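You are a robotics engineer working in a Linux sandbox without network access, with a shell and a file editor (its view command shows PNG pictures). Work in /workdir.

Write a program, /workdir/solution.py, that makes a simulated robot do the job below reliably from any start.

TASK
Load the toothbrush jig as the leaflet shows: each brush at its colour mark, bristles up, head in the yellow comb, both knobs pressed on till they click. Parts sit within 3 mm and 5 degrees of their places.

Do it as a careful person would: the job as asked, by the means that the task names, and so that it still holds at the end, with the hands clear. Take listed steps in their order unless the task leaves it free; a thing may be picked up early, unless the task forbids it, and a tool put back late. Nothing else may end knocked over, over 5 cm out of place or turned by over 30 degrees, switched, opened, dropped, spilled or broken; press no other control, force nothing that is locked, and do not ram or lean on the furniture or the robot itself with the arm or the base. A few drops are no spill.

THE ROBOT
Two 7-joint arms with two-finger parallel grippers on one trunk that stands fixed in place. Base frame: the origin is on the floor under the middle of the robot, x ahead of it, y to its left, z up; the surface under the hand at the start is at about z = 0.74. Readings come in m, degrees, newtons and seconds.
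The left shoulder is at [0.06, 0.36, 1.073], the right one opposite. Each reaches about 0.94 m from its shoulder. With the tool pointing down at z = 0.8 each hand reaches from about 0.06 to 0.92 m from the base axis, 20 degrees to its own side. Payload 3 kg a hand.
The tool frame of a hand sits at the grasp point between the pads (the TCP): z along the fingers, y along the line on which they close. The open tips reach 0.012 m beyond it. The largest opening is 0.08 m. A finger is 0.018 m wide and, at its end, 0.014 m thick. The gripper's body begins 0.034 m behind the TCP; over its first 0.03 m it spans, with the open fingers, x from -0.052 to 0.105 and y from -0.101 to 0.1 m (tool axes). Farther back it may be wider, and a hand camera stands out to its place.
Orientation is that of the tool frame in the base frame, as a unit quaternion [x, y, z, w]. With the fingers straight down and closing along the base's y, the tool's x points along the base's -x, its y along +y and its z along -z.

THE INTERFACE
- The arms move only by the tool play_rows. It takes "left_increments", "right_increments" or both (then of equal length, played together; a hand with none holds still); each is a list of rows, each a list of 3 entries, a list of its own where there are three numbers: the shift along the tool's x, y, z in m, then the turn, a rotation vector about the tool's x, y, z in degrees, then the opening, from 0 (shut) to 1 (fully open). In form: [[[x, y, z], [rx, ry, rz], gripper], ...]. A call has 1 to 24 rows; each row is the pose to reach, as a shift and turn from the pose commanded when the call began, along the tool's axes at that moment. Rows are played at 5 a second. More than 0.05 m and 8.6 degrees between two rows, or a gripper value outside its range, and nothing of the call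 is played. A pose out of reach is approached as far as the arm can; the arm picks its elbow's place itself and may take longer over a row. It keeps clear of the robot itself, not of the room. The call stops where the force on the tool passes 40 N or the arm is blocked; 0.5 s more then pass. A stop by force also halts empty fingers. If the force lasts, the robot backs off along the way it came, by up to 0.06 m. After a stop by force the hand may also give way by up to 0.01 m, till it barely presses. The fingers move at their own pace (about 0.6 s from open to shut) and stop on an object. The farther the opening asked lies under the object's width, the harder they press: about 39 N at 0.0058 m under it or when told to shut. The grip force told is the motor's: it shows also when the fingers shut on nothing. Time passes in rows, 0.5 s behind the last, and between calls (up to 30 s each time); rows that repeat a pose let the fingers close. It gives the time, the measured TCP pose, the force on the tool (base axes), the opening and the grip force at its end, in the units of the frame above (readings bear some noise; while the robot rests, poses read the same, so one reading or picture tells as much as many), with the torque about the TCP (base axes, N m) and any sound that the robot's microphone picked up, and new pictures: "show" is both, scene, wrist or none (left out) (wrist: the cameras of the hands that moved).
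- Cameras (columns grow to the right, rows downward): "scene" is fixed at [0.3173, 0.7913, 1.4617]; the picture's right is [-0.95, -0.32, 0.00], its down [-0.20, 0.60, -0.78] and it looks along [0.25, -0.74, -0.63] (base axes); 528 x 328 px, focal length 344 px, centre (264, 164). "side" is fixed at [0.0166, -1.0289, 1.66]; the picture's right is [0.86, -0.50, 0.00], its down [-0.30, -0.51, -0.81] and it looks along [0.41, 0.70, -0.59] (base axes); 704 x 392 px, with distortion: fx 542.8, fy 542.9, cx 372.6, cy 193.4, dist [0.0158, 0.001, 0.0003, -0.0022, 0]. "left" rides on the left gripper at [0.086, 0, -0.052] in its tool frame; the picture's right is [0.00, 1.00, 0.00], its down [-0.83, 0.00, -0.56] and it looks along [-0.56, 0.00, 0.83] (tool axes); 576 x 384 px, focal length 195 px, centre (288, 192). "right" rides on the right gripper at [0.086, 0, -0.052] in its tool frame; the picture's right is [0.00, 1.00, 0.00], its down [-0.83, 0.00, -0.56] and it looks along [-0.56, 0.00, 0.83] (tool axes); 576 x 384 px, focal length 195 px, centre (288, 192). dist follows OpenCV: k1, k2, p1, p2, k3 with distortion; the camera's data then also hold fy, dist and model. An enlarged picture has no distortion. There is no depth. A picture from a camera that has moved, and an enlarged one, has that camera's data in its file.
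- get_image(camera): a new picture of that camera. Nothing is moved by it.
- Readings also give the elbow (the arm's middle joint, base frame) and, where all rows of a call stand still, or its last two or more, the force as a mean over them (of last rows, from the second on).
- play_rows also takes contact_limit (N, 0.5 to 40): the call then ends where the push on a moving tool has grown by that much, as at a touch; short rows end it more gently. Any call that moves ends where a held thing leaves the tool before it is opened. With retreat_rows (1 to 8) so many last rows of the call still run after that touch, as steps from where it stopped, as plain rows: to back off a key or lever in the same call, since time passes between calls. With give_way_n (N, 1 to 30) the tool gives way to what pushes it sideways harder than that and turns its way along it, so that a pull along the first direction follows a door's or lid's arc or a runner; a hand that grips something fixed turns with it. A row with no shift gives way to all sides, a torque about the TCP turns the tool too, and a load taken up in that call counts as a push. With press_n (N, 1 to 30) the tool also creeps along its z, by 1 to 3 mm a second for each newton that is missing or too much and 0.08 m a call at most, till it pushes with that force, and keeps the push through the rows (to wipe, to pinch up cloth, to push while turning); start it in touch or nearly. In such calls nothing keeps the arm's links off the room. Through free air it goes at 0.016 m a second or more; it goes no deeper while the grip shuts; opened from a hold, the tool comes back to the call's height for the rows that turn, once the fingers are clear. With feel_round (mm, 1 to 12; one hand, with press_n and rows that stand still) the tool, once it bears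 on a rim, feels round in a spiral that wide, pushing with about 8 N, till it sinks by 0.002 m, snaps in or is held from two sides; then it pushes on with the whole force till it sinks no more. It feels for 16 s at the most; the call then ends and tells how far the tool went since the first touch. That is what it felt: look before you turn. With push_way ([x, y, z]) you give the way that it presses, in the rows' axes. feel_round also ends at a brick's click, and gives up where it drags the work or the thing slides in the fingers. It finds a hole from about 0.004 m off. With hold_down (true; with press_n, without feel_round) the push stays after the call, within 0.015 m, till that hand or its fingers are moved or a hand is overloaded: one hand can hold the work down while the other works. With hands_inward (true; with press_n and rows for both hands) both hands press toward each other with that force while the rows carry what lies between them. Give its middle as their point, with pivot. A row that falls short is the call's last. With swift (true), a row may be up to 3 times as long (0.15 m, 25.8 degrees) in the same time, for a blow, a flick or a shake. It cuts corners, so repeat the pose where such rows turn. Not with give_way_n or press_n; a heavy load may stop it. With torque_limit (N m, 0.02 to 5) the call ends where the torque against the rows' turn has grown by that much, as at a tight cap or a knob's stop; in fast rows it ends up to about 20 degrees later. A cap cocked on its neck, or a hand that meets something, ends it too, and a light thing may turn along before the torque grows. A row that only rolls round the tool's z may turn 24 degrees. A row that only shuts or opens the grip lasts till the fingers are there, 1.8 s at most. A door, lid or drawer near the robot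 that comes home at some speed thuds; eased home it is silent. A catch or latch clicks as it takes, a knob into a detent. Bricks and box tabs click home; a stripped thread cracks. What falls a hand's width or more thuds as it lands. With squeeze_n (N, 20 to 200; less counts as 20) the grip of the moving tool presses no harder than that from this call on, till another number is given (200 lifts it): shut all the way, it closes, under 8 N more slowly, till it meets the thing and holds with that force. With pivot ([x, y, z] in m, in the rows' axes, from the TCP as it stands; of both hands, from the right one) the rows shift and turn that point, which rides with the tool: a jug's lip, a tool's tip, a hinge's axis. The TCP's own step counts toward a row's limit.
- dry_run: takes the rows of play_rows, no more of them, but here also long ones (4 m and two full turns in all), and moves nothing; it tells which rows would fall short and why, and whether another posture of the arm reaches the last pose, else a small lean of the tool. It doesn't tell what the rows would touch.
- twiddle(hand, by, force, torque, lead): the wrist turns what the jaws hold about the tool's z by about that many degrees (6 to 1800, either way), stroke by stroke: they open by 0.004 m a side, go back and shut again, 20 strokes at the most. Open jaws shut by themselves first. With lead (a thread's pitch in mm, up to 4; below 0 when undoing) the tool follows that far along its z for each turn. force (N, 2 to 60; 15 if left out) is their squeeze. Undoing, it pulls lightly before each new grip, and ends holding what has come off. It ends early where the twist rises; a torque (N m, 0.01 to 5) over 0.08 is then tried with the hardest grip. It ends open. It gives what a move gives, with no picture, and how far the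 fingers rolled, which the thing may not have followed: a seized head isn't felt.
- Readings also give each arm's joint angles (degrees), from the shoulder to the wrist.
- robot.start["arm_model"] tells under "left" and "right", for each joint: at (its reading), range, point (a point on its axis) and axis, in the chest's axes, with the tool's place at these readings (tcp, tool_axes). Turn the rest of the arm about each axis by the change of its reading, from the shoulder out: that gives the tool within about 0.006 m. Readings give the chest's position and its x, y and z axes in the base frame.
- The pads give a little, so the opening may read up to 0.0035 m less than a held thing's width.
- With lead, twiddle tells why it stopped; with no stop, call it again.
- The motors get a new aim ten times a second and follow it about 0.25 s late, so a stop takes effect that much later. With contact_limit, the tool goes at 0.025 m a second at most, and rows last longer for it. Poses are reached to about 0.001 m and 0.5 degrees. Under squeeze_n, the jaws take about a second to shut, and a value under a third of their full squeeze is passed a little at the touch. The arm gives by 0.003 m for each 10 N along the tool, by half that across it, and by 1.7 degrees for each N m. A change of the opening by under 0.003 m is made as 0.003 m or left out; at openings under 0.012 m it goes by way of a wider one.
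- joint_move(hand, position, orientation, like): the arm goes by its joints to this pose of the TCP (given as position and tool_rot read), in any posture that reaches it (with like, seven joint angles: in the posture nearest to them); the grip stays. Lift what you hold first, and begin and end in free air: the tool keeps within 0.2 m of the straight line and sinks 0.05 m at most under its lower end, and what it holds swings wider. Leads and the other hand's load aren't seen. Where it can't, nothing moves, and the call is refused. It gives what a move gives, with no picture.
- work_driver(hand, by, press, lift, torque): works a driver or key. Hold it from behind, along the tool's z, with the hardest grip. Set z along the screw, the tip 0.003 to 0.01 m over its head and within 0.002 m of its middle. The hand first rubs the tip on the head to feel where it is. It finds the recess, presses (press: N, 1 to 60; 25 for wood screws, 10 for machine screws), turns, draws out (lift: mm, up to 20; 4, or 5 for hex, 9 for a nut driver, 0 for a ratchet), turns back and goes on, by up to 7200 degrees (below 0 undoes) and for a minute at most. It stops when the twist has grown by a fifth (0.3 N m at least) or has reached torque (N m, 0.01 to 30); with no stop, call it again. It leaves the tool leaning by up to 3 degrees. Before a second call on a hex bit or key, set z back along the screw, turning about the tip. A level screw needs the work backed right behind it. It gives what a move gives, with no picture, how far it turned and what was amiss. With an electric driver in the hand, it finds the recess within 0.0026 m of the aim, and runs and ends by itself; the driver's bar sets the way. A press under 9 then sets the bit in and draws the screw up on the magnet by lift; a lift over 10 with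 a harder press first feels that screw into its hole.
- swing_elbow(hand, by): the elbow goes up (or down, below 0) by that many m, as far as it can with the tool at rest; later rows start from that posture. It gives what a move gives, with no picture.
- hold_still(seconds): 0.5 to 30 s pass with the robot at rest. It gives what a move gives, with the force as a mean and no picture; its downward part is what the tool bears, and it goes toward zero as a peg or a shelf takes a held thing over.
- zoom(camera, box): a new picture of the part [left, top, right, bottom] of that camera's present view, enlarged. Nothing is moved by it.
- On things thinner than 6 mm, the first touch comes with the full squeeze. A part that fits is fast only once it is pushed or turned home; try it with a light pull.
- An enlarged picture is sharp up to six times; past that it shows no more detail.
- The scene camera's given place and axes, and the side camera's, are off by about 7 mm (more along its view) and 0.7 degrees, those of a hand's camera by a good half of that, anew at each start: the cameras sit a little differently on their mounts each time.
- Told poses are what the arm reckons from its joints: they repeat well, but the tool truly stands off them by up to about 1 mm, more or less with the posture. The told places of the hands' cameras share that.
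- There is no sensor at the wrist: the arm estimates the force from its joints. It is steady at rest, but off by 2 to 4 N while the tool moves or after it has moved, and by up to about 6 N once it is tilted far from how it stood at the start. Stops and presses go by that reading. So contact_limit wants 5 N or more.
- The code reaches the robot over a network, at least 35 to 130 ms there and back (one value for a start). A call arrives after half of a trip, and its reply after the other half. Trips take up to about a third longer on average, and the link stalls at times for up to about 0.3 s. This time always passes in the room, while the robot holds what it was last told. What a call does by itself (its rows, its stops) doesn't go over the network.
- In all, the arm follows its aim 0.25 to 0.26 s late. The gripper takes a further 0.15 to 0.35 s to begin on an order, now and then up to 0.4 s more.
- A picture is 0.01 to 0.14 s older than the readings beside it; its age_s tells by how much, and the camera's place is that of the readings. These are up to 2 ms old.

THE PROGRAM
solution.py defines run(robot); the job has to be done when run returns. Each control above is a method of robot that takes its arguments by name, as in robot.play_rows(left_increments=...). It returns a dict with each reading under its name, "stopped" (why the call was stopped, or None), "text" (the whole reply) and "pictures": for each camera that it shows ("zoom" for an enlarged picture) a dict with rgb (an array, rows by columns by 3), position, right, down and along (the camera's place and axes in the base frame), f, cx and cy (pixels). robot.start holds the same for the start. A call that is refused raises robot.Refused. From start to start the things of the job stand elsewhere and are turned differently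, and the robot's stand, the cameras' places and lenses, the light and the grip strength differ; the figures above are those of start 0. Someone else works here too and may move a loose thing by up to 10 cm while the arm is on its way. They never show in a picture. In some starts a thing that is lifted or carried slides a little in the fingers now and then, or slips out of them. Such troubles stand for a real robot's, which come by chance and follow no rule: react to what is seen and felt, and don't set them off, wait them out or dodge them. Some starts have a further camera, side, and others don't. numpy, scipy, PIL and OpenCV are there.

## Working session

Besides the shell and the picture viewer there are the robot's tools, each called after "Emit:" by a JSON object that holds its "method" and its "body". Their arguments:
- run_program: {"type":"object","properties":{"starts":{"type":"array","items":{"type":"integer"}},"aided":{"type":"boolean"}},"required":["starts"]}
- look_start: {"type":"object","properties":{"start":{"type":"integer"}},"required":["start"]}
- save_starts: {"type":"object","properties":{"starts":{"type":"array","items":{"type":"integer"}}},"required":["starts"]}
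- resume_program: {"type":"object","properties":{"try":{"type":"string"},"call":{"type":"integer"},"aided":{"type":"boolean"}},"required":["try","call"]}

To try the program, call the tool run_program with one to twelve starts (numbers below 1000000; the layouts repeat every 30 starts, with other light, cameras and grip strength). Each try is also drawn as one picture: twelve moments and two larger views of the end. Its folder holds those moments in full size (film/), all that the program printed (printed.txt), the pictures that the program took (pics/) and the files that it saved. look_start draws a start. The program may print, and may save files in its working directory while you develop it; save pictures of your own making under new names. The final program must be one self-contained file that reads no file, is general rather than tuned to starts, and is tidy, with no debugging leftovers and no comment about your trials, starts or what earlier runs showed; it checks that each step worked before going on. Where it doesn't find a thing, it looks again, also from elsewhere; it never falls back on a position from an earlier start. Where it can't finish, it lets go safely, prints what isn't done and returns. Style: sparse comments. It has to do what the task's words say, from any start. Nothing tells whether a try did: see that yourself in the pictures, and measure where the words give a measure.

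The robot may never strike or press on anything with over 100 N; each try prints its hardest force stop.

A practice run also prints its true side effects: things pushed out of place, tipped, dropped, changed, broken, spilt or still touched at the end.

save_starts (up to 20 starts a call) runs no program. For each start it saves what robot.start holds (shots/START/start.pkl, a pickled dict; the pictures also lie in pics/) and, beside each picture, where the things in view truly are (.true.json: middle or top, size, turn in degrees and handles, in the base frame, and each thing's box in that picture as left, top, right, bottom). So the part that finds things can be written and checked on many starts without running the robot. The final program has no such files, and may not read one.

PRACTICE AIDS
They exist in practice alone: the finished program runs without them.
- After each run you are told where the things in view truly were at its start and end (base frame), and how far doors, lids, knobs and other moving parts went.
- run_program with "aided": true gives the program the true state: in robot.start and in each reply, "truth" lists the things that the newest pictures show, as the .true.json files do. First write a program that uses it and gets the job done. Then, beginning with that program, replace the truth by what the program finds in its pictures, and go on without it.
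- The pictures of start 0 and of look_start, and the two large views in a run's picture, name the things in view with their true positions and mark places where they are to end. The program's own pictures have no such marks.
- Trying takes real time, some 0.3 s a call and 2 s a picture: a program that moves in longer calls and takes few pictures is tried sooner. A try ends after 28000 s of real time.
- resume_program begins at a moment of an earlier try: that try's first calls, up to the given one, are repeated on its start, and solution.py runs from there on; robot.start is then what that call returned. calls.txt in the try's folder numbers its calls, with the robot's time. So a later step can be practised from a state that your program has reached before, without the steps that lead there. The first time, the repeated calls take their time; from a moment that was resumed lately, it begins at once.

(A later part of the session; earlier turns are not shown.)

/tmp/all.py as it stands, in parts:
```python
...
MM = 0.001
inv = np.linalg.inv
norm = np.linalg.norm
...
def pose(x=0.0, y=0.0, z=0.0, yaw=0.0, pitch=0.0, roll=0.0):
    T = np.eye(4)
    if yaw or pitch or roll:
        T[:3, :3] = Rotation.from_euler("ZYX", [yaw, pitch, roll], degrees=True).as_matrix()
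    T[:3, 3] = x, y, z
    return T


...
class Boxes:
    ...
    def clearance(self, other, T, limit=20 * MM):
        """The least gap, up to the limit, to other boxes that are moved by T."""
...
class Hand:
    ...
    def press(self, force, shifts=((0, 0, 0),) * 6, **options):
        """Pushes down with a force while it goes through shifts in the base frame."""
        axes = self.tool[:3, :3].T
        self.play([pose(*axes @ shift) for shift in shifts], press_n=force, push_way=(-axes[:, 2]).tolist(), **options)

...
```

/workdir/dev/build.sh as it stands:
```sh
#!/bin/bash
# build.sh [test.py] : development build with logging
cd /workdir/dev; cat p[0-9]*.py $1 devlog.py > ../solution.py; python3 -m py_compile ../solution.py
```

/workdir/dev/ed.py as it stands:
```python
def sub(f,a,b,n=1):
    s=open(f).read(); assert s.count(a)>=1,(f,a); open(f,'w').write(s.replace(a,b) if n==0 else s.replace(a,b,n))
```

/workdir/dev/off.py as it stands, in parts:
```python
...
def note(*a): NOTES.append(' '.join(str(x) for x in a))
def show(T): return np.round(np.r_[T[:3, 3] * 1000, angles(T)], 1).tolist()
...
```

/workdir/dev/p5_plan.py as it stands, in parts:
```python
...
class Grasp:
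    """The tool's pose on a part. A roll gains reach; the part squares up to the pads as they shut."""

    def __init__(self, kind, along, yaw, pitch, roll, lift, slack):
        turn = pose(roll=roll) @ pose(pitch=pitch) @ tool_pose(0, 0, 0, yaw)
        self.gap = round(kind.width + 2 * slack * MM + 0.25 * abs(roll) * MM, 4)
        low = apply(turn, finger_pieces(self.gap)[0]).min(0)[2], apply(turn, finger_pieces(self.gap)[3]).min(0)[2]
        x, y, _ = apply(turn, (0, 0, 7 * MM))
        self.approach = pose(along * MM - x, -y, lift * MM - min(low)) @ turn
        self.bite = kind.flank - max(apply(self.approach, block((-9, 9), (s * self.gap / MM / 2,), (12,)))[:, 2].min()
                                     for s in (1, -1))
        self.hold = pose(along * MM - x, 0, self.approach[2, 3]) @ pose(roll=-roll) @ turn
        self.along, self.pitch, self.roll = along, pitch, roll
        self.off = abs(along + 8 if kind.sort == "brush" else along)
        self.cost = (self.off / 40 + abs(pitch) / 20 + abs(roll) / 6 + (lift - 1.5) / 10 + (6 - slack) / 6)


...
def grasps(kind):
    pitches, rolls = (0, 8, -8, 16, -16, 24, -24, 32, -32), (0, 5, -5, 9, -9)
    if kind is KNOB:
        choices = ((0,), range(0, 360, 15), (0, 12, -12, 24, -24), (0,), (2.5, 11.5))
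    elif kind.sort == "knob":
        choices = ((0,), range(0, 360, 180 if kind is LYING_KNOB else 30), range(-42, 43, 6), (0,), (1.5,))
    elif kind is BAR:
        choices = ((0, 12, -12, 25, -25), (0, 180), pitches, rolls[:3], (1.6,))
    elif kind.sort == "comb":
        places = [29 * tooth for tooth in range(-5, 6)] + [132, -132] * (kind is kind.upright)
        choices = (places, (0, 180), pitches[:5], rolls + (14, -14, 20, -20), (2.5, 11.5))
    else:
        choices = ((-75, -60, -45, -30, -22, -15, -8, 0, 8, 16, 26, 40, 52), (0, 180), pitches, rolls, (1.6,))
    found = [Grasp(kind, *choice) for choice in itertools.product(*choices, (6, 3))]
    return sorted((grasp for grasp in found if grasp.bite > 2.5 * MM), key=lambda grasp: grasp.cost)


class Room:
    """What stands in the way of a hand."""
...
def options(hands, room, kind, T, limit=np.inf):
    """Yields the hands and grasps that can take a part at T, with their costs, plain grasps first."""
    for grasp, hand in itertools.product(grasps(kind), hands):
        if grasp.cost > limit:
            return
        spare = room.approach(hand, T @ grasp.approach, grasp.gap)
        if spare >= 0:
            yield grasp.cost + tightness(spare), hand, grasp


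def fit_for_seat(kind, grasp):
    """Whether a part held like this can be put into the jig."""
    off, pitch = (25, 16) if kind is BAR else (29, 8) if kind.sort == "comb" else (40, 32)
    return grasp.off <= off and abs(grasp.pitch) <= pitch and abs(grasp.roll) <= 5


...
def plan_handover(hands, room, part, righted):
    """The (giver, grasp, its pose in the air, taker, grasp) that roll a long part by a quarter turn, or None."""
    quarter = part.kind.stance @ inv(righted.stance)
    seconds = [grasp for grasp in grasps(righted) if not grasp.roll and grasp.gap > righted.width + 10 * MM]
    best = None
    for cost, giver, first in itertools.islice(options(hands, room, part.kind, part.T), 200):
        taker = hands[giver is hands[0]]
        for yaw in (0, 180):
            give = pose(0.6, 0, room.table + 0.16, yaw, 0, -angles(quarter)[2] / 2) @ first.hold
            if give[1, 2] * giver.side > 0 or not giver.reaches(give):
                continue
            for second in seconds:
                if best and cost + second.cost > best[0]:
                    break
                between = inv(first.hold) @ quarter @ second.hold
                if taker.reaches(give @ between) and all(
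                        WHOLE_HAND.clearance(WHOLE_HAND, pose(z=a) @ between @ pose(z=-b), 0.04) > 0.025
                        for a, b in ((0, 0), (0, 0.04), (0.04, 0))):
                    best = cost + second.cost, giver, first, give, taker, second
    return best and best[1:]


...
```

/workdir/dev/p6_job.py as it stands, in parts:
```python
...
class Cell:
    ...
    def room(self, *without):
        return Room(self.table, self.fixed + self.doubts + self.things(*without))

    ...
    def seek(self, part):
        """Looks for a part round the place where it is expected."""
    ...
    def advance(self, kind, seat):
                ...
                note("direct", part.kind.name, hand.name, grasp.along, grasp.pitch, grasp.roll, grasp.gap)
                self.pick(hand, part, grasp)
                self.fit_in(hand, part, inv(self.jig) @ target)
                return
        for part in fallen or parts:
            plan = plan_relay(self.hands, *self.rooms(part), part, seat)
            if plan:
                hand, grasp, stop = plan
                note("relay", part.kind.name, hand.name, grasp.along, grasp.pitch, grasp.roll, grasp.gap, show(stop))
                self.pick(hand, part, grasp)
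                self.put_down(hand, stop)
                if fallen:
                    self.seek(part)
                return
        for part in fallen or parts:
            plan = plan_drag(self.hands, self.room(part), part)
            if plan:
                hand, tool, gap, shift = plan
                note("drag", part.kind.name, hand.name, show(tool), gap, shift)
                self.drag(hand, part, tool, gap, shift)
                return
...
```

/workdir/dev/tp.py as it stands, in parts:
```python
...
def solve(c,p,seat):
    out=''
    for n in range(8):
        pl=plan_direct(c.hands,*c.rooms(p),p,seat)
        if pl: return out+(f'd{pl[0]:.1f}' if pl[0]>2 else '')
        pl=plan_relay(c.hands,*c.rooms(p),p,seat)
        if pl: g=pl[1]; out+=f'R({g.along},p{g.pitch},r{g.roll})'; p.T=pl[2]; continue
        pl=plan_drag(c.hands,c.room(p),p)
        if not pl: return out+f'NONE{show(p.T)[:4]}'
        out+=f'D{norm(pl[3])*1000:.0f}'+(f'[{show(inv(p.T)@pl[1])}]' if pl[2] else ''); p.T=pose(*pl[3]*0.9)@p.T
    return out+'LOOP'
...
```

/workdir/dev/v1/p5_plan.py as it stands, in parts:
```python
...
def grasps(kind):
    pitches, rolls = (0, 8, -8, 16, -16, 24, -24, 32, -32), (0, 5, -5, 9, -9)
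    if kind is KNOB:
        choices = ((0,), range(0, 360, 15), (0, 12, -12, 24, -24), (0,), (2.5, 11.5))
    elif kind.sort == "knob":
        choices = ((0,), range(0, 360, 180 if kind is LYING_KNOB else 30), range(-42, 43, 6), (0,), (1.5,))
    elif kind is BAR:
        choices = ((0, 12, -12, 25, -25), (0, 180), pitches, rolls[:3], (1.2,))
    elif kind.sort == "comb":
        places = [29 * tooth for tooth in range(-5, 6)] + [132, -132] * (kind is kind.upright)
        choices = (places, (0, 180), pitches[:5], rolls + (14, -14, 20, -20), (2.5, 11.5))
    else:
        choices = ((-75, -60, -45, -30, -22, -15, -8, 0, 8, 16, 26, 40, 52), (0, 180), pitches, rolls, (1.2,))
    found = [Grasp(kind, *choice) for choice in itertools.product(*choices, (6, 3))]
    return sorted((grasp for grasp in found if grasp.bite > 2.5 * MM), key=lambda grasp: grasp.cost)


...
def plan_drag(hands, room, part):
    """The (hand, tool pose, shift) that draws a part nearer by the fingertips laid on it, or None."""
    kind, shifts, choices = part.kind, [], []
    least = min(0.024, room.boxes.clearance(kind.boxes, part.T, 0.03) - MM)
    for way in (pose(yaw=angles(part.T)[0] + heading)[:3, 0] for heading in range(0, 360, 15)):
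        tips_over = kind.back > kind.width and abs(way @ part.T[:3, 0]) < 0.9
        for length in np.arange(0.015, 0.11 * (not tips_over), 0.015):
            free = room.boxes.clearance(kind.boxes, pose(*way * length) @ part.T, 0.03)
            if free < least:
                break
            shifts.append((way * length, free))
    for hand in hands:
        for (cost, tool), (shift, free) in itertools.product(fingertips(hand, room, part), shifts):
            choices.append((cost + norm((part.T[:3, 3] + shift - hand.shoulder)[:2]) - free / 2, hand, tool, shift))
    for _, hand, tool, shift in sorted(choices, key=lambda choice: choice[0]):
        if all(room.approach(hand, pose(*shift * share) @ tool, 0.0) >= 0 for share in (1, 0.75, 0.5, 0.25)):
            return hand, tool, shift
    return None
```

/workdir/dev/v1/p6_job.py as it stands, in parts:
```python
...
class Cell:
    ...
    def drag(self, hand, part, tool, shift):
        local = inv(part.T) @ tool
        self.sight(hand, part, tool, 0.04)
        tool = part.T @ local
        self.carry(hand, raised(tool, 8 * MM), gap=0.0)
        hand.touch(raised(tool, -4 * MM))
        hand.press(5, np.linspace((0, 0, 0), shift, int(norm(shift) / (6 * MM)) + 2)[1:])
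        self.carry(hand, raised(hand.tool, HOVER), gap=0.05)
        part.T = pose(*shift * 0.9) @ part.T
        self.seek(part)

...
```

```bash
cd /workdir/dev; cp v2/p5_plan.py v2/p6_job.py . ; python3 - <<'E'
from ed import sub
f='p5_plan.py'
sub(f,'''    """The tool's pose on a part. A roll gains reach; the part squares up to the pads as they shut."""

    def __init__(self, kind, along, yaw, pitch, roll, lift, slack):
''','''    """The tool's pose on a part. Roll and skew gain reach; the part squares up to the pads as they shut."""

    def __init__(self, kind, along, yaw, pitch, roll, lift, slack, skew=0):
''')
sub(f,"self.gap = round(kind.width + 2 * slack * MM + 0.25 * abs(roll) * MM, 4)","self.gap = round(kind.width + (2 * slack + 0.25 * abs(roll) + 0.57 * abs(skew)) * MM, 4)")
sub(f,"self.approach = pose(along * MM - x, -y, lift * MM - min(low)) @ turn","self.approach = pose(along * MM, yaw=skew) @ pose(-x, -y, lift * MM - min(low)) @ turn")
sub(f,"self.along, self.pitch, self.roll = along, pitch, roll","self.along, self.pitch, self.roll, self.skew = along, pitch, roll, skew")
sub(f,"self.cost = (self.off / 40 + abs(pitch) / 20 + abs(roll) / 6 + (lift - 1.5) / 10 + (6 - slack) / 6)","self.cost = self.off / 40 + abs(pitch) / 20 + abs(roll) / 6 + abs(skew) / 8 + (lift - 1.5) / 10 + (6 - slack) / 6")
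sub(f,"(0, 180), pitches, rolls, (1.2,))","(0, 180), pitches, rolls, (1.6,))")
sub(f,"pitches, rolls[:3], (1.2,))","pitches, rolls[:3], (1.6,))")
sub(f,'''    found = [Grasp(kind, *choice) for choice in itertools.product(*choices, (6, 3))]
''','''    found = [Grasp(kind, *choice) for choice in itertools.product(*choices, (6, 3))]
    if kind.sort == "brush":
        found += [Grasp(kind, *choice) for choice in itertools.product(
            (-60, -35, -8, 16), (0, 180), (24, -24, 32, -32, 38, -38), (0,), (1.6,), (6,), (20, -20, 32, -32, 45, -45, 56, -56))]
''')
sub(f,'''        if spare >= 0:
            yield grasp.cost''','''        squared = T @ grasp.approach @ inv(grasp.hold)
        if spare >= 0 and (not grasp.skew or room.boxes.clearance(kind.boxes, squared) > 0):
            yield grasp.cost''')
sub(f,"abs(grasp.roll) <= 5\n","abs(grasp.roll) <= 5 and not grasp.skew\n")
sub(f,"    seconds = [grasp for grasp in grasps(righted) if not grasp.roll and grasp.gap > righted.width + 10 * MM]",
"    seconds = [g for g in grasps(righted) if not g.roll and not g.skew and g.gap > righted.width + 10 * MM]")
sub(f,"if give[1, 2] * giver.side > 0 or not","if first.skew or give[1, 2] * giver.side > 0 or not")
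sub(f,"tips_over = kind.back > kind.width and abs(way @ part.T[:3, 0]) < 0.9",'tips_over = (kind.sort == "brush" or kind.back > kind.width) and abs(way @ part.T[:3, 0]) < 0.95')
f='p6_job.py'
sub(f,"hand.press(5, np.linspace((0, 0, 0), shift, int(norm(shift) / (6 * MM)) + 2)[1:])","hand.press(5, [(0, 0, 0)] * 3 + list(np.linspace((0, 0, 0), shift, int(norm(shift) / (6 * MM)) + 2)))")
sub(f,"                if fallen:\n                    self.seek(part)","                if fallen or grasp.skew:\n                    self.seek(part)")
sub(f,'note("relay", part.kind.name, hand.name, grasp.along, grasp.pitch, grasp.roll, grasp.gap','note("relay", part.kind.name, hand.name, grasp.along, grasp.pitch, grasp.roll, grasp.skew, grasp.gap')
sub('tp.py',"""out+=f'D{norm(pl[3])*1000:.0f}'+(f'[{show(inv(p.T)@pl[1])}]' if pl[2] else ''); p.T=pose(*pl[3]*0.9)@p.T""","""out+=f'D{norm(pl[2])*1000:.0f}'; p.T=pose(*pl[2]*0.9)@p.T""")
sub('tp.py',"r{g.roll})","r{g.roll},s{g.skew})")
E
(python3 tp.py $(seq 0 14) > /tmp/tp0.txt &  python3 tp.py $(seq 15 29) > /tmp/tp1.txt; wait); cat /tmp/tp0.txt /tmp/tp1.txt
```

```text
0 jy-0.05 n15 y:R(116,p0,r0,s0) g:d2.6 r:D90D105  3s
1 jy0.15 n15 y:R(-145,p-16,r0,s0) g:d3.7 r:D105  3s
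2 jy0.05 n15 y:R(-116,p0,r-5,s0) g:R(16,p24,r0,s-32) r:D105D75  2s
3 jy0.15 n15 y:R(-87,p0,r0,s0) g:R(-15,p-8,r5,s0) r:D105D105  2s
4 jy0.15 n15 g:R(-8,p0,r5,s0) r:D105D90  1s
5 jy-0.05 n15 y:R(-132,p0,r0,s0) r:D105D105  2s
6 jy0.05 n15 y:R(-132,p0,r0,s0) g:R(-8,p24,r0,s0) r:D90D105  2s
7 jy-0.05 n15 y:D105R(116,p0,r0,s0) r:D90D105  2s
8 jy0.05 n15 y:R(145,p0,r0,s0) g:d2.3 r:D105D105  1s
9 jy0.05 n15 y:R(132,p0,r0,s0) g:d3.5 r:D75D75  1s
10 jy-0.05 n15 y:R(132,p0,r-5,s0) r:D105D90  2s
11 jy-0.05 n15 y:R(-145,p0,r0,s0) r:D105  1s
12 jy0.05 n15 y:R(132,p0,r0,s0) g:d2.2 r:D75  2s
13 jy0.05 n15 y:R(87,p16,r0,s0) r:D105D90  1s
14 jy0.15 n15 g:R(0,p0,r0,s0) r:D75  2s
15 jy0.05 n15 y:R(87,p0,r0,s0) g:R(-75,p-24,r0,s0) r:D75D90  3s
16 jy-0.05 n15 y:R(-132,p0,r5,s0) r:D90D105  1s
17 jy0.05 n15 y:R(116,p0,r5,s0) r:D105D75  1s
18 jy-0.05 n15 y:R(-145,p-8,r14,s0) r:D105D105  2s
19 jy-0.05 n15 y:R(-145,p-8,r0,s0) r:D105D75  1s
20 jy-0.05 n15 y:R(-145,p0,r-5,s0) r:D105D75  2s
21 jy0.15 n15 g:d3.6 r:D90D75  2s
22 jy0.05 n15 y:R(116,p0,r9,s0) g:R(16,p-32,r0,s45) r:D105D90  2s
23 jy-0.05 n15 y:R(-87,p-16,r5,s0) g:d2.3 r:D105  2s
24 jy0.05 n15 y:R(132,p0,r0,s0) g:R(16,p38,r0,s-32) r:D90D105  2s
25 jy0.05 n15 y:D90R(-87,p0,r0,s0) g:R(0,p0,r0,s0) r:D105d2.1  2s
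26 jy0.05 n15 y:R(-132,p0,r0,s0) r:D105D60  1s
27 jy-0.05 n15 y:R(-58,p-16,r0,s0) r:D105D105  1s
28 jy0.15 n15 y:d3.0 g:R(40,p24,r0,s0) r:D105D105  2s
29 jy0.05 n15 y:R(-116,p0,r0,s0) g:R(0,p0,r0,s0) r:D90D105  2s
```

```bash
cd /workdir/runs; for r in 0*; do [ -f $r/trace.txt ] && grep -B2 -A400 'not where it was\|not where' $r/trace.txt | grep -E '^##.*not where|#  sight|#  examine' | grep -B1 -A1 'not where' | cut -c1-130 | sed "s/^/$r /"; done | head -70
```

```text
012_start0 #  sight knob 0.0 [413.5, -242.1, 738.97, 0.0, -0.0, 0.0] [0.0, 0.0, 0.0, 0.0, -0.0, 0.0]
012_start0 ## TROUBLE the knob is not where it was
018_start2 #  sight knob 0.5 [706.27, 356.85, 740.14, 0.0, -0.0, 0.0] [-1.92, -3.07, 0.0, 0.0, -0.0, 0.0]
018_start2 ## the knob is not where it was
018_start2 #  sight knob 0.51 [705.84, 356.37, 740.14, 0.0, -0.0, 0.0] [-0.7, -0.13, 0.0, 0.0, -0.0, 0.0]
018_start2 ## the knob is not where it was
018_start2 #  sight knob 0.57 [705.73, 356.18, 740.14, 0.0, -0.0, 0.0] [-0.76, -0.06, 0.0, 0.0, -0.0, 0.0]
023_start6 #  sight blue comb 0.0 [508.25, 13.07, 740.55, 86.72, -0.0, 0.0] [0.0, -0.0, 0.0, -0.0, -0.0, 0.0]
023_start6 ## the blue comb is not where it was
023_start6 #  sight blue comb 0.92 [434.28, 25.05, 740.55, 82.99, -0.0, 0.0] [0.2, 0.01, 0.0, 0.03, -0.0, 0.0]
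023_start7 #  sight orange brush 0.0 [642.84, -331.92, 739.82, -79.51, -0.0, 0.0] [-0.0, 0.0, 0.0, 0.0, -0.0, 0.0]
023_start7 ## the orange brush is not where it was
023_start7 #  sight orange brush 0.91 [556.32, -346.94, 739.82, -81.66, -0.0, 0.0] [0.17, 1.23, 0.0, 0.82, -0.0, 0.0]
023_start8 #  sight blue comb 0.0 [427.96, 45.67, 740.04, 121.12, -0.0, 0.0] [0.0, 0.0, 0.0, -0.0, -0.0, 0.0]
023_start8 ## the blue comb is not where it was
023_start8 #  sight blue comb 0.93 [402.21, 133.16, 740.04, 121.18, -0.0, 0.0] [0.55, -0.39, 0.0, -0.1, -0.0, 0.0]
023_start8 --
023_start8 #  sight yellow comb 0.45 [828.09, 57.33, 740.04, 87.44, -0.0, 0.0] [6.34, 2.24, 0.0, 0.17, -0.0, 0.0]
023_start8 ## the yellow comb is not where it was
023_start8 #  sight yellow comb 0.49 [826.95, 27.09, 740.04, 87.46, -0.0, 0.0] [-8.18, 1.49, 0.0, -0.16, -0.0, 0.0]
023_start8 ## the yellow comb is not where it was
023_start8 #  sight yellow comb 0.45 [828.49, 57.7, 740.04, 87.42, -0.0, 0.0] [10.43, 1.28, 0.0, -0.03, -0.0, 0.0]
023_start8 ## the yellow comb is not where it was
023_start8 #  sight yellow comb 0.5 [827.3, 26.95, 740.04, 87.52, -0.0, 0.0] [-8.57, 0.8, 0.0, -0.09, -0.0, 0.0]
023_start8 ## the yellow comb is not where it was
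026_start8 #  sight yellow comb 0.56 [807.87, 33.33, 739.62, -94.65, -0.0, 0.0] [5.7, 0.13, 0.0, -0.05, -0.0, 0.0]
026_start8 ## Looking again: the yellow comb is not where it was.
026_start8 #  examine yellow comb 1 0.683 [808.11, 40.63, 739.62, -94.63, -0.0, 0.0]
026_start8 #  sight yellow comb 0.56 [808.09, 33.74, 739.62, -94.63, -0.0, 0.0] [6.87, 0.53, 0.0, -0.0, -0.0, 0.0]
026_start8 ## Looking again: the yellow comb is not where it was.
026_start8 #  examine yellow comb 1 0.6847 [808.27, 41.06, 739.62, -94.61, -0.0, 0.0]
026_start8 #  sight yellow comb 0.56 [808.18, 33.58, 739.62, -94.63, -0.0, 0.0] [7.46, 0.51, 0.0, -0.01, -0.0, 0.0]
026_start8 ## Looking again: the yellow comb is not where it was.
026_start8 #  examine yellow comb 1 0.6726 [808.27, 41.11, 739.62, -94.61, -0.0, 0.0]
026_start8 #  sight yellow comb 0.55 [808.03, 33.81, 739.62, -94.63, -0.0, 0.0] [7.29, 0.35, 0.0, -0.02, -0.0, 0.0]
026_start8 ## Looking again: the yellow comb is not where it was.
026_start8 #  examine yellow comb 1 0.6923 [808.24, 39.0, 739.62, -94.63, -0.0, 0.0]
026_start8 #  sight yellow comb 0.55 [808.14, 33.64, 739.62, -94.65, -0.0, 0.0] [5.35, 0.34, 0.0, -0.02, -0.0, 0.0]
026_start8 ## Looking again: the yellow comb is not where it was.
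026_start8 #  examine yellow comb 1 0.6816 [808.51, 40.44, 739.62, -94.62, -0.0, 0.0]
026_start8 #  sight yellow comb 0.57 [807.73, 34.27, 739.62, -94.64, -0.0, 0.0] [6.21, -0.28, 0.0, -0.03, -0.0, 0.0]
026_start8 ## Looking again: the yellow comb is not where it was.
026_start8 #  examine yellow comb 1 0.6909 [808.19, 38.95, 739.62, -94.6, -0.0, 0.0]
026_start8 #  sight yellow comb 0.56 [807.59, 34.32, 739.62, -94.64, -0.0, 0.0] [4.66, -0.23, 0.0, -0.04, -0.0, 0.0]
026_start8 ## Looking again: the yellow comb is not where it was.
026_start8 #  examine yellow comb 1 0.6771 [808.06, 39.28, 739.62, -94.6, -0.0, 0.0]
026_start8 #  sight yellow comb 0.57 [807.83, 33.03, 739.62, -94.64, -0.0, 0.0] [6.25, 0.27, 0.0, -0.05, -0.0, 0.0]
026_start8 ## Looking again: the yellow comb is not where it was.
028_start9 #  sight brass knob 0.0 [544.51, -149.57, 740.44, 0.0, -0.0, 0.0] [0.0, 0.0, 0.0, 0.0, -0.0, 0.0]
028_start9 ## Looking again: the brass knob is not where it was.
028_start9 #  examine brass knob [0.0, -0.0, 0.0] 0.9821 [500.35, -75.09, 740.44, 1.11, -0.0, 0.0]
029_start1 #  sight orange brush 0.0 [683.62, -198.58, 739.8, 101.8, -0.0, 0.0] [0.0, 0.0, 0.0, -0.0, -0.0, 0.0]
029_start1 ## Looking again: the orange brush is not where it was.
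029_start1 #  examine orange brush [0.0, -0.0, 0.0] 0.9948 [611.95, -160.32, 739.8, 102.39, -0.0, 0.0]
```

```bash
cd /workdir/dev; ./build.sh
```

```text
(no output)
```

Emit:
{"method": "run_program", "body": {"starts": [22,24,25,28,15,7]}}

```text
start 22: the program ran to its end; ended at 709 s after 437 calls; force stops 0; side effects: none; picture: runs/032_start22/film.png
truly, at the start (base frame, m): handle comb middle [0.487, -0.026, 0.753], turned -100.0 degrees; neck comb middle [0.822, 0.004, 0.753], turned -84.0 degrees; sample toothbrush middle [0.48, 0.296, 0.749], turned 94.0 degrees; sample toothbrush middle [0.473, -0.241, 0.749], turned -19.0 degrees; sample toothbrush middle [0.67, 0.38, 0.749], turned 78.0 degrees; sample toothbrush middle [0.616, -0.289, 0.749], turned 86.0 degrees; sample toothbrush middle [0.858, 0.386, 0.749], turned 32.0 degrees; sample toothbrush middle [0.784, -0.285, 0.749], turned -97.0 degrees; sample toothbrush middle [0.574, 0.342, 0.749], turned 93.0 degrees; sample toothbrush middle [0.904, -0.267, 0.749], turned -86.0 degrees; sample toothbrush middle [0.723, -0.323, 0.749], turned -84.0 degrees; sample toothbrush middle [0.737, 0.334, 0.749], turned -93.0 degrees; keeper bar middle [0.88, 0.081, 0.745], turned -87.0 degrees; push knob middle [0.528, 0.36, 0.749], turned -64.0 degrees; push knob middle [0.553, -0.092, 0.749], turned -163.0 degrees
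truly, at the end (base frame, m): handle comb middle [0.635, 0.051, 0.763], turned -90.0 degrees; neck comb middle [0.732, 0.051, 0.763], turned -90.0 degrees; sample toothbrush middle [0.684, 0.182, 0.775], turned 0.0 degrees; sample toothbrush middle [0.683, 0.152, 0.775], turned 0.0 degrees; sample toothbrush middle [0.683, 0.124, 0.775], turned 0.0 degrees; sample toothbrush middle [0.683, 0.008, 0.775], turned 0.0 degrees; sample toothbrush middle [0.684, 0.094, 0.775], turned 0.0 degrees; sample toothbrush middle [0.684, 0.037, 0.775], turned 0.0 degrees; sample toothbrush middle [0.685, 0.066, 0.775], turned 0.0 degrees; sample toothbrush middle [0.683, -0.021, 0.775], turned 0.0 degrees; sample toothbrush middle [0.684, -0.08, 0.775], turned 0.0 degrees; sample toothbrush middle [0.683, -0.05, 0.775], turned 0.0 degrees; keeper bar middle [0.689, 0.05, 0.784], turned 90.0 degrees; push knob middle [0.689, 0.216, 0.799], turned -63.0 degrees; push knob middle [0.689, -0.116, 0.799], turned -163.0 degrees
Looking again: the green brush is not where it was.
The jig is loaded.
real 590 cpu 57

start 24: the program ran to its end; ended at 836 s after 473 calls; force stops 0; side effects: none; picture: runs/032_start24/film.png
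truly, at the start (base frame, m): handle comb middle [0.533, 0.061, 0.753], turned -92.0 degrees; neck comb middle [0.81, 0.02, 0.753], turned -92.0 degrees; sample toothbrush middle [0.346, 0.395, 0.749], turned -82.0 degrees; sample toothbrush middle [0.524, -0.275, 0.749], turned 88.0 degrees; sample toothbrush middle [0.682, 0.427, 0.749], turned 85.0 degrees; sample toothbrush middle [0.597, -0.321, 0.749], turned 92.0 degrees; sample toothbrush middle [0.945, 0.402, 0.749], turned -130.0 degrees; sample toothbrush middle [0.725, -0.313, 0.749], turned 87.0 degrees; sample toothbrush middle [0.599, 0.321, 0.749], turned 66.0 degrees; sample toothbrush middle [0.815, -0.265, 0.749], turned 113.0 degrees; sample toothbrush middle [0.656, -0.288, 0.749], turned -86.0 degrees; sample toothbrush middle [0.826, 0.356, 0.749], turned -80.0 degrees; keeper bar middle [0.877, 0.05, 0.745], turned -90.0 degrees; push knob middle [0.489, 0.228, 0.749], turned 115.0 degrees; push knob middle [0.397, -0.038, 0.749], turned 112.0 degrees
truly, at the end (base frame, m): handle comb middle [0.635, 0.051, 0.763], turned -90.0 degrees; neck comb middle [0.732, 0.051, 0.763], turned -90.0 degrees; sample toothbrush middle [0.683, 0.181, 0.775], turned 0.0 degrees; sample toothbrush middle [0.684, 0.152, 0.775], turned 0.0 degrees; sample toothbrush middle [0.683, 0.123, 0.775], turned 0.0 degrees; sample toothbrush middle [0.684, 0.036, 0.775], turned 0.0 degrees; sample toothbrush middle [0.684, 0.007, 0.775], turned 0.0 degrees; sample toothbrush middle [0.683, 0.065, 0.775], turned 0.0 degrees; sample toothbrush middle [0.684, 0.094, 0.775], turned 0.0 degrees; sample toothbrush middle [0.683, -0.022, 0.775], turned 0.0 degrees; sample toothbrush middle [0.683, -0.08, 0.775],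 turned 0.0 degrees; sample toothbrush middle [0.684, -0.051, 0.775], turned 0.0 degrees; keeper bar middle [0.689, 0.05, 0.784], turned -90.0 degrees; push knob middle [0.689, 0.216, 0.799], turned 116.0 degrees; push knob middle [0.689, -0.116, 0.799], turned 112.0 degrees
Looking again: the blue comb slipped out of the fingers.
Looking again: the pink brush slipped out of the fingers.
The jig is loaded.
real 662 cpu 77

start 25: the program ran to its end; ended at 729 s after 415 calls; force stops 0; side effects: none; picture: runs/032_start25/film.png
truly, at the start (base frame, m): handle comb middle [0.419, -0.002, 0.753], turned 39.0 degrees; neck comb middle [0.801, 0.04, 0.753], turned -90.0 degrees; sample toothbrush middle [0.447, 0.366, 0.749], turned 135.0 degrees; sample toothbrush middle [0.377, -0.225, 0.749], turned -34.0 degrees; sample toothbrush middle [0.674, 0.401, 0.749], turned 77.0 degrees; sample toothbrush middle [0.556, -0.364, 0.749], turned -84.0 degrees; sample toothbrush middle [0.815, 0.308, 0.749], turned -69.0 degrees; sample toothbrush middle [0.74, -0.321, 0.749], turned 72.0 degrees; sample toothbrush middle [0.57, 0.421, 0.749], turned 81.0 degrees; sample toothbrush middle [0.845, -0.288, 0.749], turned -114.0 degrees; sample toothbrush middle [0.619, -0.3, 0.749], turned -87.0 degrees; sample toothbrush middle [0.741, 0.371, 0.749], turned -90.0 degrees; keeper bar middle [0.895, 0.095, 0.745], turned -89.0 degrees; push knob middle [0.48, 0.19, 0.749], turned 141.0 degrees; push knob middle [0.56, -0.138, 0.749], turned 93.0 degrees
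truly, at the end (base frame, m): handle comb middle [0.635, 0.051, 0.763], turned 90.0 degrees; neck comb middle [0.732, 0.051, 0.763], turned 90.0 degrees; sample toothbrush middle [0.683, 0.181, 0.775], turned 0.0 degrees; sample toothbrush middle [0.684, 0.152, 0.775], turned 0.0 degrees; sample toothbrush middle [0.683, 0.123, 0.775], turned 0.0 degrees; sample toothbrush middle [0.683, 0.007, 0.775], turned 0.0 degrees; sample toothbrush middle [0.683, 0.065, 0.775], turned 0.0 degrees; sample toothbrush middle [0.683, 0.036, 0.775], turned 0.0 degrees; sample toothbrush middle [0.683, 0.094, 0.775], turned 0.0 degrees; sample toothbrush middle [0.684, -0.022, 0.775], turned 0.0 degrees; sample toothbrush middle [0.684, -0.08, 0.775], turned 0.0 degrees; sample toothbrush middle [0.683, -0.051, 0.775], turned 0.0 degrees; keeper bar middle [0.689, 0.05, 0.784], turned -90.0 degrees; push knob middle [0.689, 0.216, 0.799], turned 141.0 degrees; push knob middle [0.689, -0.116, 0.799], turned 94.0 degrees
Looking again: the white brush is not where it was.
The jig is loaded.
real 558 cpu 60

start 28: the program ran to its end; ended at 612 s after 374 calls; force stops 0; side effects: none; picture: runs/032_start28/film.png
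truly, at the start (base frame, m): handle comb middle [0.406, 0.092, 0.753], turned 14.0 degrees; neck comb middle [0.825, 0.121, 0.753], turned -90.0 degrees; sample toothbrush middle [0.472, 0.405, 0.749], turned 131.0 degrees; sample toothbrush middle [0.479, -0.249, 0.749], turned 49.0 degrees; sample toothbrush middle [0.685, 0.451, 0.749], turned 90.0 degrees; sample toothbrush middle [0.59, -0.258, 0.749], turned -80.0 degrees; sample toothbrush middle [0.861, 0.402, 0.749], turned -65.0 degrees; sample toothbrush middle [0.744, -0.24, 0.749], turned -88.0 degrees; sample toothbrush middle [0.584, 0.401, 0.749], turned 84.0 degrees; sample toothbrush middle [0.936, -0.255, 0.749], turned -145.0 degrees; sample toothbrush middle [0.693, -0.244, 0.749], turned -86.0 degrees; sample toothbrush middle [0.755, 0.4, 0.749], turned -111.0 degrees; keeper bar middle [0.878, 0.097, 0.745], turned -91.0 degrees; push knob middle [0.466, 0.223, 0.749], turned 70.0 degrees; push knob middle [0.481, -0.096, 0.749], turned -157.0 degrees
truly, at the end (base frame, m): handle comb middle [0.635, 0.101, 0.763], turned 90.0 degrees; neck comb middle [0.732, 0.101, 0.763], turned -90.0 degrees; sample toothbrush middle [0.684, 0.232, 0.775], turned 0.0 degrees; sample toothbrush middle [0.683, 0.203, 0.775], turned 0.0 degrees; sample toothbrush middle [0.684, 0.173, 0.775], turned 0.0 degrees; sample toothbrush middle [0.684, 0.058, 0.775], turned 0.0 degrees; sample toothbrush middle [0.684, 0.145, 0.775], turned 0.0 degrees; sample toothbrush middle [0.683, 0.087, 0.775], turned 0.0 degrees; sample toothbrush middle [0.683, 0.115, 0.775], turned 0.0 degrees; sample toothbrush middle [0.683, 0.028, 0.775], turned 0.0 degrees; sample toothbrush middle [0.683, -0.03, 0.775],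 turned 0.0 degrees; sample toothbrush middle [0.683, 0.0, 0.775], turned 0.0 degrees; keeper bar middle [0.689, 0.1, 0.784], turned -90.0 degrees; push knob middle [0.689, 0.266, 0.799], turned 70.0 degrees; push knob middle [0.689, -0.066, 0.799], turned -157.0 degrees
The jig is loaded.
real 522 cpu 39

start 15: the program ran to its end; ended at 770 s after 466 calls; force stops 0; side effects: none; picture: runs/032_start15/film.png
truly, at the start (base frame, m): handle comb middle [0.443, 0.042, 0.753], turned 133.0 degrees; neck comb middle [0.8, -0.055, 0.753], turned -88.0 degrees; sample toothbrush middle [0.405, 0.338, 0.749], turned -160.0 degrees; sample toothbrush middle [0.549, -0.219, 0.749], turned -92.0 degrees; sample toothbrush middle [0.659, 0.357, 0.749], turned 92.0 degrees; sample toothbrush middle [0.609, -0.242, 0.749], turned 86.0 degrees; sample toothbrush middle [0.817, 0.342, 0.749], turned -101.0 degrees; sample toothbrush middle [0.745, -0.3, 0.749], turned 96.0 degrees; sample toothbrush middle [0.544, 0.418, 0.749], turned 95.0 degrees; sample toothbrush middle [0.924, -0.227, 0.749], turned -42.0 degrees; sample toothbrush middle [0.681, -0.27, 0.749], turned -77.0 degrees; sample toothbrush middle [0.724, 0.349, 0.749], turned 87.0 degrees; keeper bar middle [0.868, 0.051, 0.745], turned -89.0 degrees; push knob middle [0.417, 0.217, 0.749], turned 62.0 degrees; push knob middle [0.465, -0.206, 0.749], turned 127.0 degrees
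truly, at the end (base frame, m): handle comb middle [0.635, 0.051, 0.763], turned 90.0 degrees; neck comb middle [0.732, 0.051, 0.763], turned -90.0 degrees; sample toothbrush middle [0.683, 0.182, 0.775], turned 0.0 degrees; sample toothbrush middle [0.683, 0.153, 0.775], turned 0.0 degrees; sample toothbrush middle [0.683, 0.124, 0.775], turned 0.0 degrees; sample toothbrush middle [0.683, 0.037, 0.775], turned 0.0 degrees; sample toothbrush middle [0.683, 0.066, 0.775], turned 0.0 degrees; sample toothbrush middle [0.683, 0.007, 0.775], turned 0.0 degrees; sample toothbrush middle [0.684, 0.095, 0.775], turned 0.0 degrees; sample toothbrush middle [0.683, -0.021, 0.775], turned 0.0 degrees; sample toothbrush middle [0.683, -0.08, 0.775], turned 0.0 degrees; sample toothbrush middle [0.684, -0.051, 0.775], turned 0.0 degrees; keeper bar middle [0.689, 0.05, 0.784], turned -90.0 degrees; push knob middle [0.689, 0.216, 0.799], turned 62.0 degrees; push knob middle [0.689, -0.116, 0.799], turned 127.0 degrees
Looking again: the green brush is not where it was.
Looking again: the pink brush slipped out of the fingers.
The jig is loaded.
real 622 cpu 68

start 7: the program ran to its end; ended at 636 s after 386 calls; force stops 0; side effects: none; picture: runs/032_start7/film.png
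truly, at the start (base frame, m): handle comb middle [0.447, 0.056, 0.753], turned 97.0 degrees; neck comb middle [0.805, -0.053, 0.753], turned -92.0 degrees; sample toothbrush middle [0.527, 0.211, 0.749], turned -96.0 degrees; sample toothbrush middle [0.503, -0.251, 0.749], turned -10.0 degrees; sample toothbrush middle [0.693, 0.391, 0.749], turned 89.0 degrees; sample toothbrush middle [0.537, -0.412, 0.749], turned 83.0 degrees; sample toothbrush middle [0.857, 0.255, 0.749], turned -54.0 degrees; sample toothbrush middle [0.765, -0.333, 0.749], turned -77.0 degrees; sample toothbrush middle [0.65, 0.34, 0.749], turned 85.0 degrees; sample toothbrush middle [0.835, -0.345, 0.749], turned 86.0 degrees; sample toothbrush middle [0.643, -0.331, 0.749], turned -80.0 degrees; sample toothbrush middle [0.739, 0.261, 0.749], turned -96.0 degrees; keeper bar middle [0.877, -0.05, 0.745], turned -90.0 degrees; push knob middle [0.394, 0.15, 0.749], turned -79.0 degrees; push knob middle [0.413, -0.146, 0.749], turned 89.0 degrees
truly, at the end (base frame, m): handle comb middle [0.635, -0.05, 0.763], turned 90.0 degrees; neck comb middle [0.732, -0.049, 0.763], turned -90.0 degrees; sample toothbrush middle [0.683, 0.081, 0.775], turned 0.0 degrees; sample toothbrush middle [0.684, 0.052, 0.775], turned 0.0 degrees; sample toothbrush middle [0.684, 0.023, 0.775], turned 0.0 degrees; sample toothbrush middle [0.683, -0.093, 0.775], turned 0.0 degrees; sample toothbrush middle [0.684, -0.035, 0.775], turned 0.0 degrees; sample toothbrush middle [0.684, -0.064, 0.775], turned 0.0 degrees; sample toothbrush middle [0.684, -0.006, 0.775], turned 0.0 degrees; sample toothbrush middle [0.683, -0.122, 0.775], turned 0.0 degrees; sample toothbrush middle [0.683, -0.18, 0.775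], turned 1.0 degrees; sample toothbrush middle [0.683, -0.151, 0.775], turned 0.0 degrees; keeper bar middle [0.689, -0.049, 0.784], turned -90.0 degrees; push knob middle [0.689, 0.116, 0.799], turned -79.0 degrees; push knob middle [0.689, -0.216, 0.799], turned 88.0 degrees
The jig is loaded.
real 505 cpu 44
```

View /workdir/runs/032_start24/film.png

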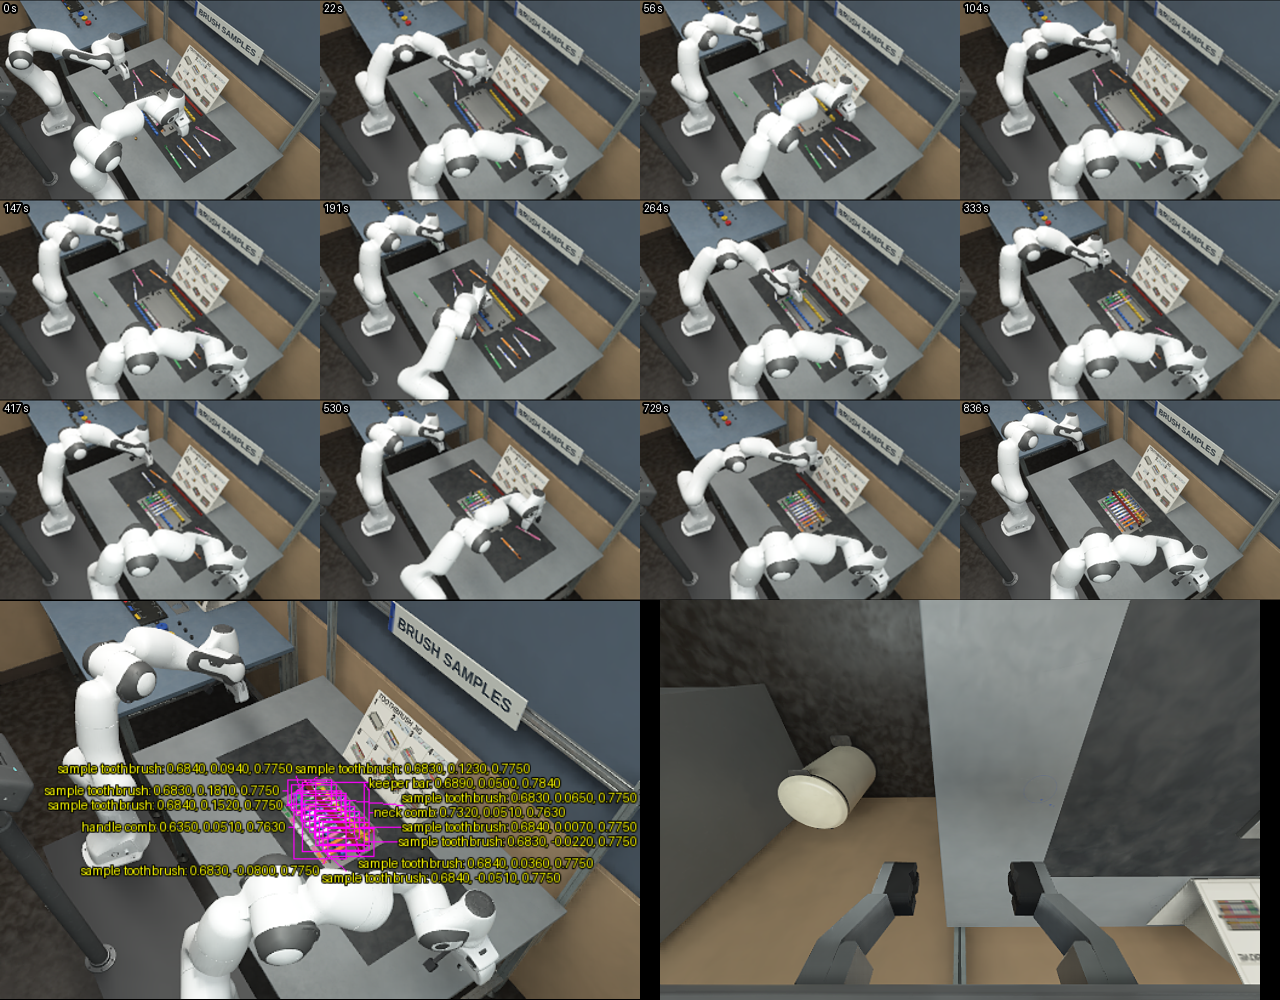

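```bash
cd /workdir/dev; for r in ../runs/032_*; do echo == $r; grep -E '^##|examine|handover|tilt|drag|relay' $r/trace.txt | cut -c4-120 | sed 's/, /,/g'; done
```

```text
== ../runs/032_start15
relay yellow comb right -87 0 0 0 0.026 [500.0,10.06,740.35,90.0,-0.0,0.0]
Looking again: the green brush is not where it was.
examine green brush [0.0,-0.0,0.0] 0.9311 [491.87,-168.85,740.85,-92.63,-0.0,0.0]
relay pink brush right -75 -24 0 0 0.025 [780.0,-262.34,740.35,-60.0,-0.0,0.0]
Looking again: the pink brush slipped out of the fingers.
examine pink brush [0.0,-0.0,0.0] 0.9012 [924.64,-229.02,740.85,-43.02,-0.0,0.0]
relay pink brush right -75 -32 0 0 0.025 [780.0,-302.34,740.35,-60.0,-0.0,0.0]
drag red bar left [870.27,94.84,764.98,-18.11,-24.0,-180.0] [-0.0216,0.0718,0.0]
examine red bar [0.0,-0.0,0.0] 0.9847 [846.02,121.26,739.85,91.2,-0.0,0.0]
drag red bar left [851.2,164.74,763.46,-13.86,-12.0,-180.0] [-0.0209,0.072,0.0]
examine red bar [0.0,-0.0,0.0] 0.8065 [826.02,193.87,739.85,91.57,-0.0,0.0]
The jig is loaded.
== ../runs/032_start22
relay yellow comb right -116 -8 -5 0 0.0272 [500.0,10.09,740.18,90.0,-0.0,0.0]
Looking again: the green brush is not where it was.
examine green brush [0.0,-0.0,0.0] 0.9718 [512.55,-210.64,740.39,-18.53,-0.0,0.0]
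relay pink brush right -8 -32 0 45 0.0507 [780.0,-262.47,740.18,-90.0,-0.0,0.0]
examine pink brush [0.0,-0.0,0.0] 0.9143 [778.45,-261.22,740.39,-90.59,-0.0,0.0]
drag red bar left [881.36,125.42,764.81,-15.94,-24.0,-180.0] [-0.032,0.1,0.0]
examine red bar [0.0,-0.0,0.0] 0.8833 [854.7,170.37,739.98,93.03,-0.0,0.0]
relay red bar left 25 24 -5 0 0.0312 [620.0,290.04,740.18,180.0,-0.0,0.0]
The jig is loaded.
== ../runs/032_start24
Looking again: the blue comb slipped out of the fingers.
examine blue comb [0.0,-0.0,0.0] 0.852 [532.45,61.51,740.26,88.39,-0.0,0.0]
relay yellow comb right -132 0 0 0 0.026 [500.0,10.04,740.71,90.0,-0.0,0.0]
relay white brush left 16 32 0 -56 0.0569 [740.0,366.55,740.71,-90.0,-0.0,0.0]
examine white brush [0.0,-0.0,0.0] 1.0039 [740.9,366.87,740.26,-90.43,-0.0,0.0]
Looking again: the pink brush slipped out of the fingers.
examine pink brush [0.0,-0.0,0.0] 0.8783 [820.49,-261.64,741.15,111.87,-0.0,0.0]
drag red bar left [879.64,139.45,765.33,-15.07,-24.0,-180.0] [-0.0282,0.1011,0.0]
examine red bar [0.0,-0.0,0.0] 0.9249 [861.14,125.83,740.26,91.19,-0.0,0.0]
drag red bar left [863.45,170.05,764.88,-13.31,-24.0,-180.0] [-0.0251,0.0864,0.0]
examine red bar [0.0,-0.0,0.0] 0.7832 [836.69,210.34,740.26,91.89,-0.0,0.0]
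The jig is loaded.
== ../runs/032_start25
drag yellow comb left [806.99,35.43,779.01,-23.47,-12.0,-180.0] [0.0009,0.09,0.0]
examine yellow comb [0.0,-0.0,0.0] 0.6164 [803.17,126.51,743.35,89.49,0.15,-0.0]
relay yellow comb left 87 0 0 0 0.026 [500.0,-30.87,739.41,-90.0,-0.0,0.0]
examine yellow comb [0.0,-0.0,0.0] 0.7568 [499.56,-33.28,739.58,90.25,0.01,0.0]
Looking again: the white brush is not where it was.
examine white brush [0.0,-0.0,0.0] 0.9417 [812.46,402.88,740.0,-69.03,-0.0,0.0]
drag red bar left [896.1,223.46,764.03,-9.27,-24.0,-180.0] [-0.0752,0.0733,0.0]
examine red bar [0.0,-0.0,0.0] 0.821 [832.83,166.15,741.09,95.57,0.03,0.0]
The jig is loaded.
== ../runs/032_start28
relay pink brush right 40 24 0 0 0.025 [780.0,-211.88,739.97,-90.0,-0.0,0.0]
drag red bar left [883.54,187.05,764.59,-11.85,-24.0,-180.0] [-0.0434,0.0788,0.0]
examine red bar [0.0,-0.0,0.0] 0.9962 [838.8,172.3,740.43,90.08,-0.0,0.0]
drag red bar left [844.93,170.82,764.04,-13.54,-12.0,-180.0] [-0.0156,0.0579,0.0]
examine red bar [0.0,-0.0,0.0] 0.8772 [824.24,228.78,740.43,90.24,-0.0,0.0]
The jig is loaded.
== ../runs/032_start7
drag yellow comb right [811.52,-51.59,779.74,22.31,-12.0,-180.0] [-0.0046,-0.1049,0.0]
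examine yellow comb [0.0,-0.0,0.0] 0.6345 [800.24,-157.21,741.65,87.7,-0.23,0.0]
relay yellow comb right -87 0 0 0 0.026 [460.0,-10.21,740.13,90.0,-0.0,0.0]
drag red bar right [880.03,-139.09,764.75,15.07,-24.0,-180.0] [-0.0277,-0.1013,0.0]
examine red bar [0.0,-0.0,0.0] 0.9463 [857.42,-138.78,739.89,89.41,-0.0,0.0]
drag red bar right [863.12,-182.42,763.49,12.46,-12.0,-180.0] [-0.0282,-0.1011,0.0]
examine red bar [0.0,-0.0,0.0] 0.8274 [829.77,-239.47,739.89,88.81,-0.0,0.0]
The jig is loaded.
```

```bash
cd /workdir/dev; cat vf.py; grep -A22 'drag yellow' ../runs/032_start25/trace.txt | grep '^#' | cut -c1-250;  grep -A22 'drag yellow' ../runs/032_start7/trace.txt | grep '^#' | cut -c1-250
```

```text
from off import *
V,EX=loadviews('/workdir/runs/'+sys.argv[1])
if len(sys.argv)==2 or not sys.argv[2].isdigit():
    print(' '.join(f"{i}:{f['kind'][:7]}/{len(f['freedom'])}/v{f['views'][-1]}/{f['a']:.2f}" for i,f in fitlist(EX,(sys.argv+[None])[2]) if f['views'][-1]>21 or len(sys.argv)>3))
else:
    ims=[];lab=[]
    for i in map(int,sys.argv[2:]):
        f=EX['fits'][i]; O,vs,ob=fitargs(V,f)
        O=O or jig_outline('green green pink white white white white pink orange orange'.split())
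        for v in vs: ims.append(draw(v,O,f['S'],ob,k=1)); lab.append(f"{i} {f['kind']} v{V.index(v)} {f['a']:.2f}")
    mont(ims,'/workdir/pics/v.png',3 if len(ims)>4 else 2,lab)
#  drag yellow comb left [806.99, 35.43, 779.01, -23.47, -12.0, -180.0] [0.0009, 0.09, 0.0]
#  sight yellow comb 0.82 [801.15, 39.44, 740.0, 89.44, -0.0, 0.0] [1.5, 0.07, 0.0, 0.01, -0.0, 0.0]
#  rummage [(0.99, [795.96, 126.43, 774.41, 90.0]), (0.93, [811.96, 148.43, 747.41, 92.0]), (0.48, [815.96, -27.57, 747.41, 96.0]), (0.4, [785.96, 302.43, 774.41, 98.0]), (0.34, [819.96, 326.43, 747.41, 82.0]), (0.39, [789.96, -49.57, 774.41, 84.0])]
#  trace [800.67, 129.0, 766.97, 90.0, 1.04, 0.0]
#  recognise [(0, 0.62, [744.0, 89.0, 0.0, -8.0]), (0, 0.62, [744.0, -91.0, -0.0, 8.0]), (1, 0.53, [749.0, -90.0, -0.0, 8.0]), (0, 0.49, [740.0, 90.0, -0.0, 0.0]), (0, 0.49, [740.0, -90.0, -0.0, 0.0])]
#  examine yellow comb [0.0, -0.0, 0.0] 0.6164 [803.17, 126.51, 743.35, 89.49, 0.15, -0.0]
#  relay yellow comb left 87 0 0 0 0.026 [500.0, -30.87, 739.41, -90.0, -0.0, 0.0]
#  drag yellow comb right [811.52, -51.59, 779.74, 22.31, -12.0, -180.0] [-0.0046, -0.1049, 0.0]
#  sight yellow comb 0.89 [805.38, -53.82, 739.89, 87.69, -0.0, 0.0] [0.15, 0.32, 0.0, 0.2, -0.0, 0.0]
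#  rummage [(0.99, [795.24, -156.22, 775.13, 88.0]), (0.9, [805.24, -168.22, 748.13, 86.0]), (0.48, [819.24, 7.78, 748.13, 82.0]), (0.38, [807.24, -346.22, 748.13, 94.0]), (0.39, [775.24, -332.22, 775.13, 80.0]), (0.38, [807.24, 19.78, 775.13, 82.0])
#  trace [799.14, -163.75, 764.93, 87.27, -2.92, 0.02]
#  recognise [(0, 0.63, [742.0, 88.0, -0.0, 4.0]), (0, 0.63, [742.0, -92.0, 0.0, -4.0]), (2, 0.59, [740.0, 87.0, 0.0, 5.0]), (2, 0.59, [740.0, -93.0, -0.0, -5.0]), (0, 0.57, [740.0, 87.0, -0.0, 0.0])]
#  examine yellow comb [0.0, -0.0, 0.0] 0.6345 [800.24, -157.21, 741.65, 87.7, -0.23, 0.0]
#  relay yellow comb right -87 0 0 0 0.026 [460.0, -10.21, 740.13, 90.0, -0.0, 0.0]
```

```bash
cd /workdir/dev; python3 vf.py 032_start25 'yellow comb' | cut -c1-900
```

```text
62:yellow /3/v27/0.82 75:yellow /3/v32/0.79 76:yellow /3/v33/0.75 77:yellow /5/v33/0.89 78:yellow /3/v34/0.89 79:yellow /5/v34/0.90 92:yellow /3/v39/0.71 93:yellow /3/v40/0.83 94:yellow /5/v40/0.84 95:yellow /3/v41/0.83 96:yellow /5/v41/0.84 98:yellow /3/v42/0.84 99:yellow /5/v42/0.83
```

```bash
cd /workdir/dev; python3 vf.py 032_start25 63 64
```

```text
(no output)
```

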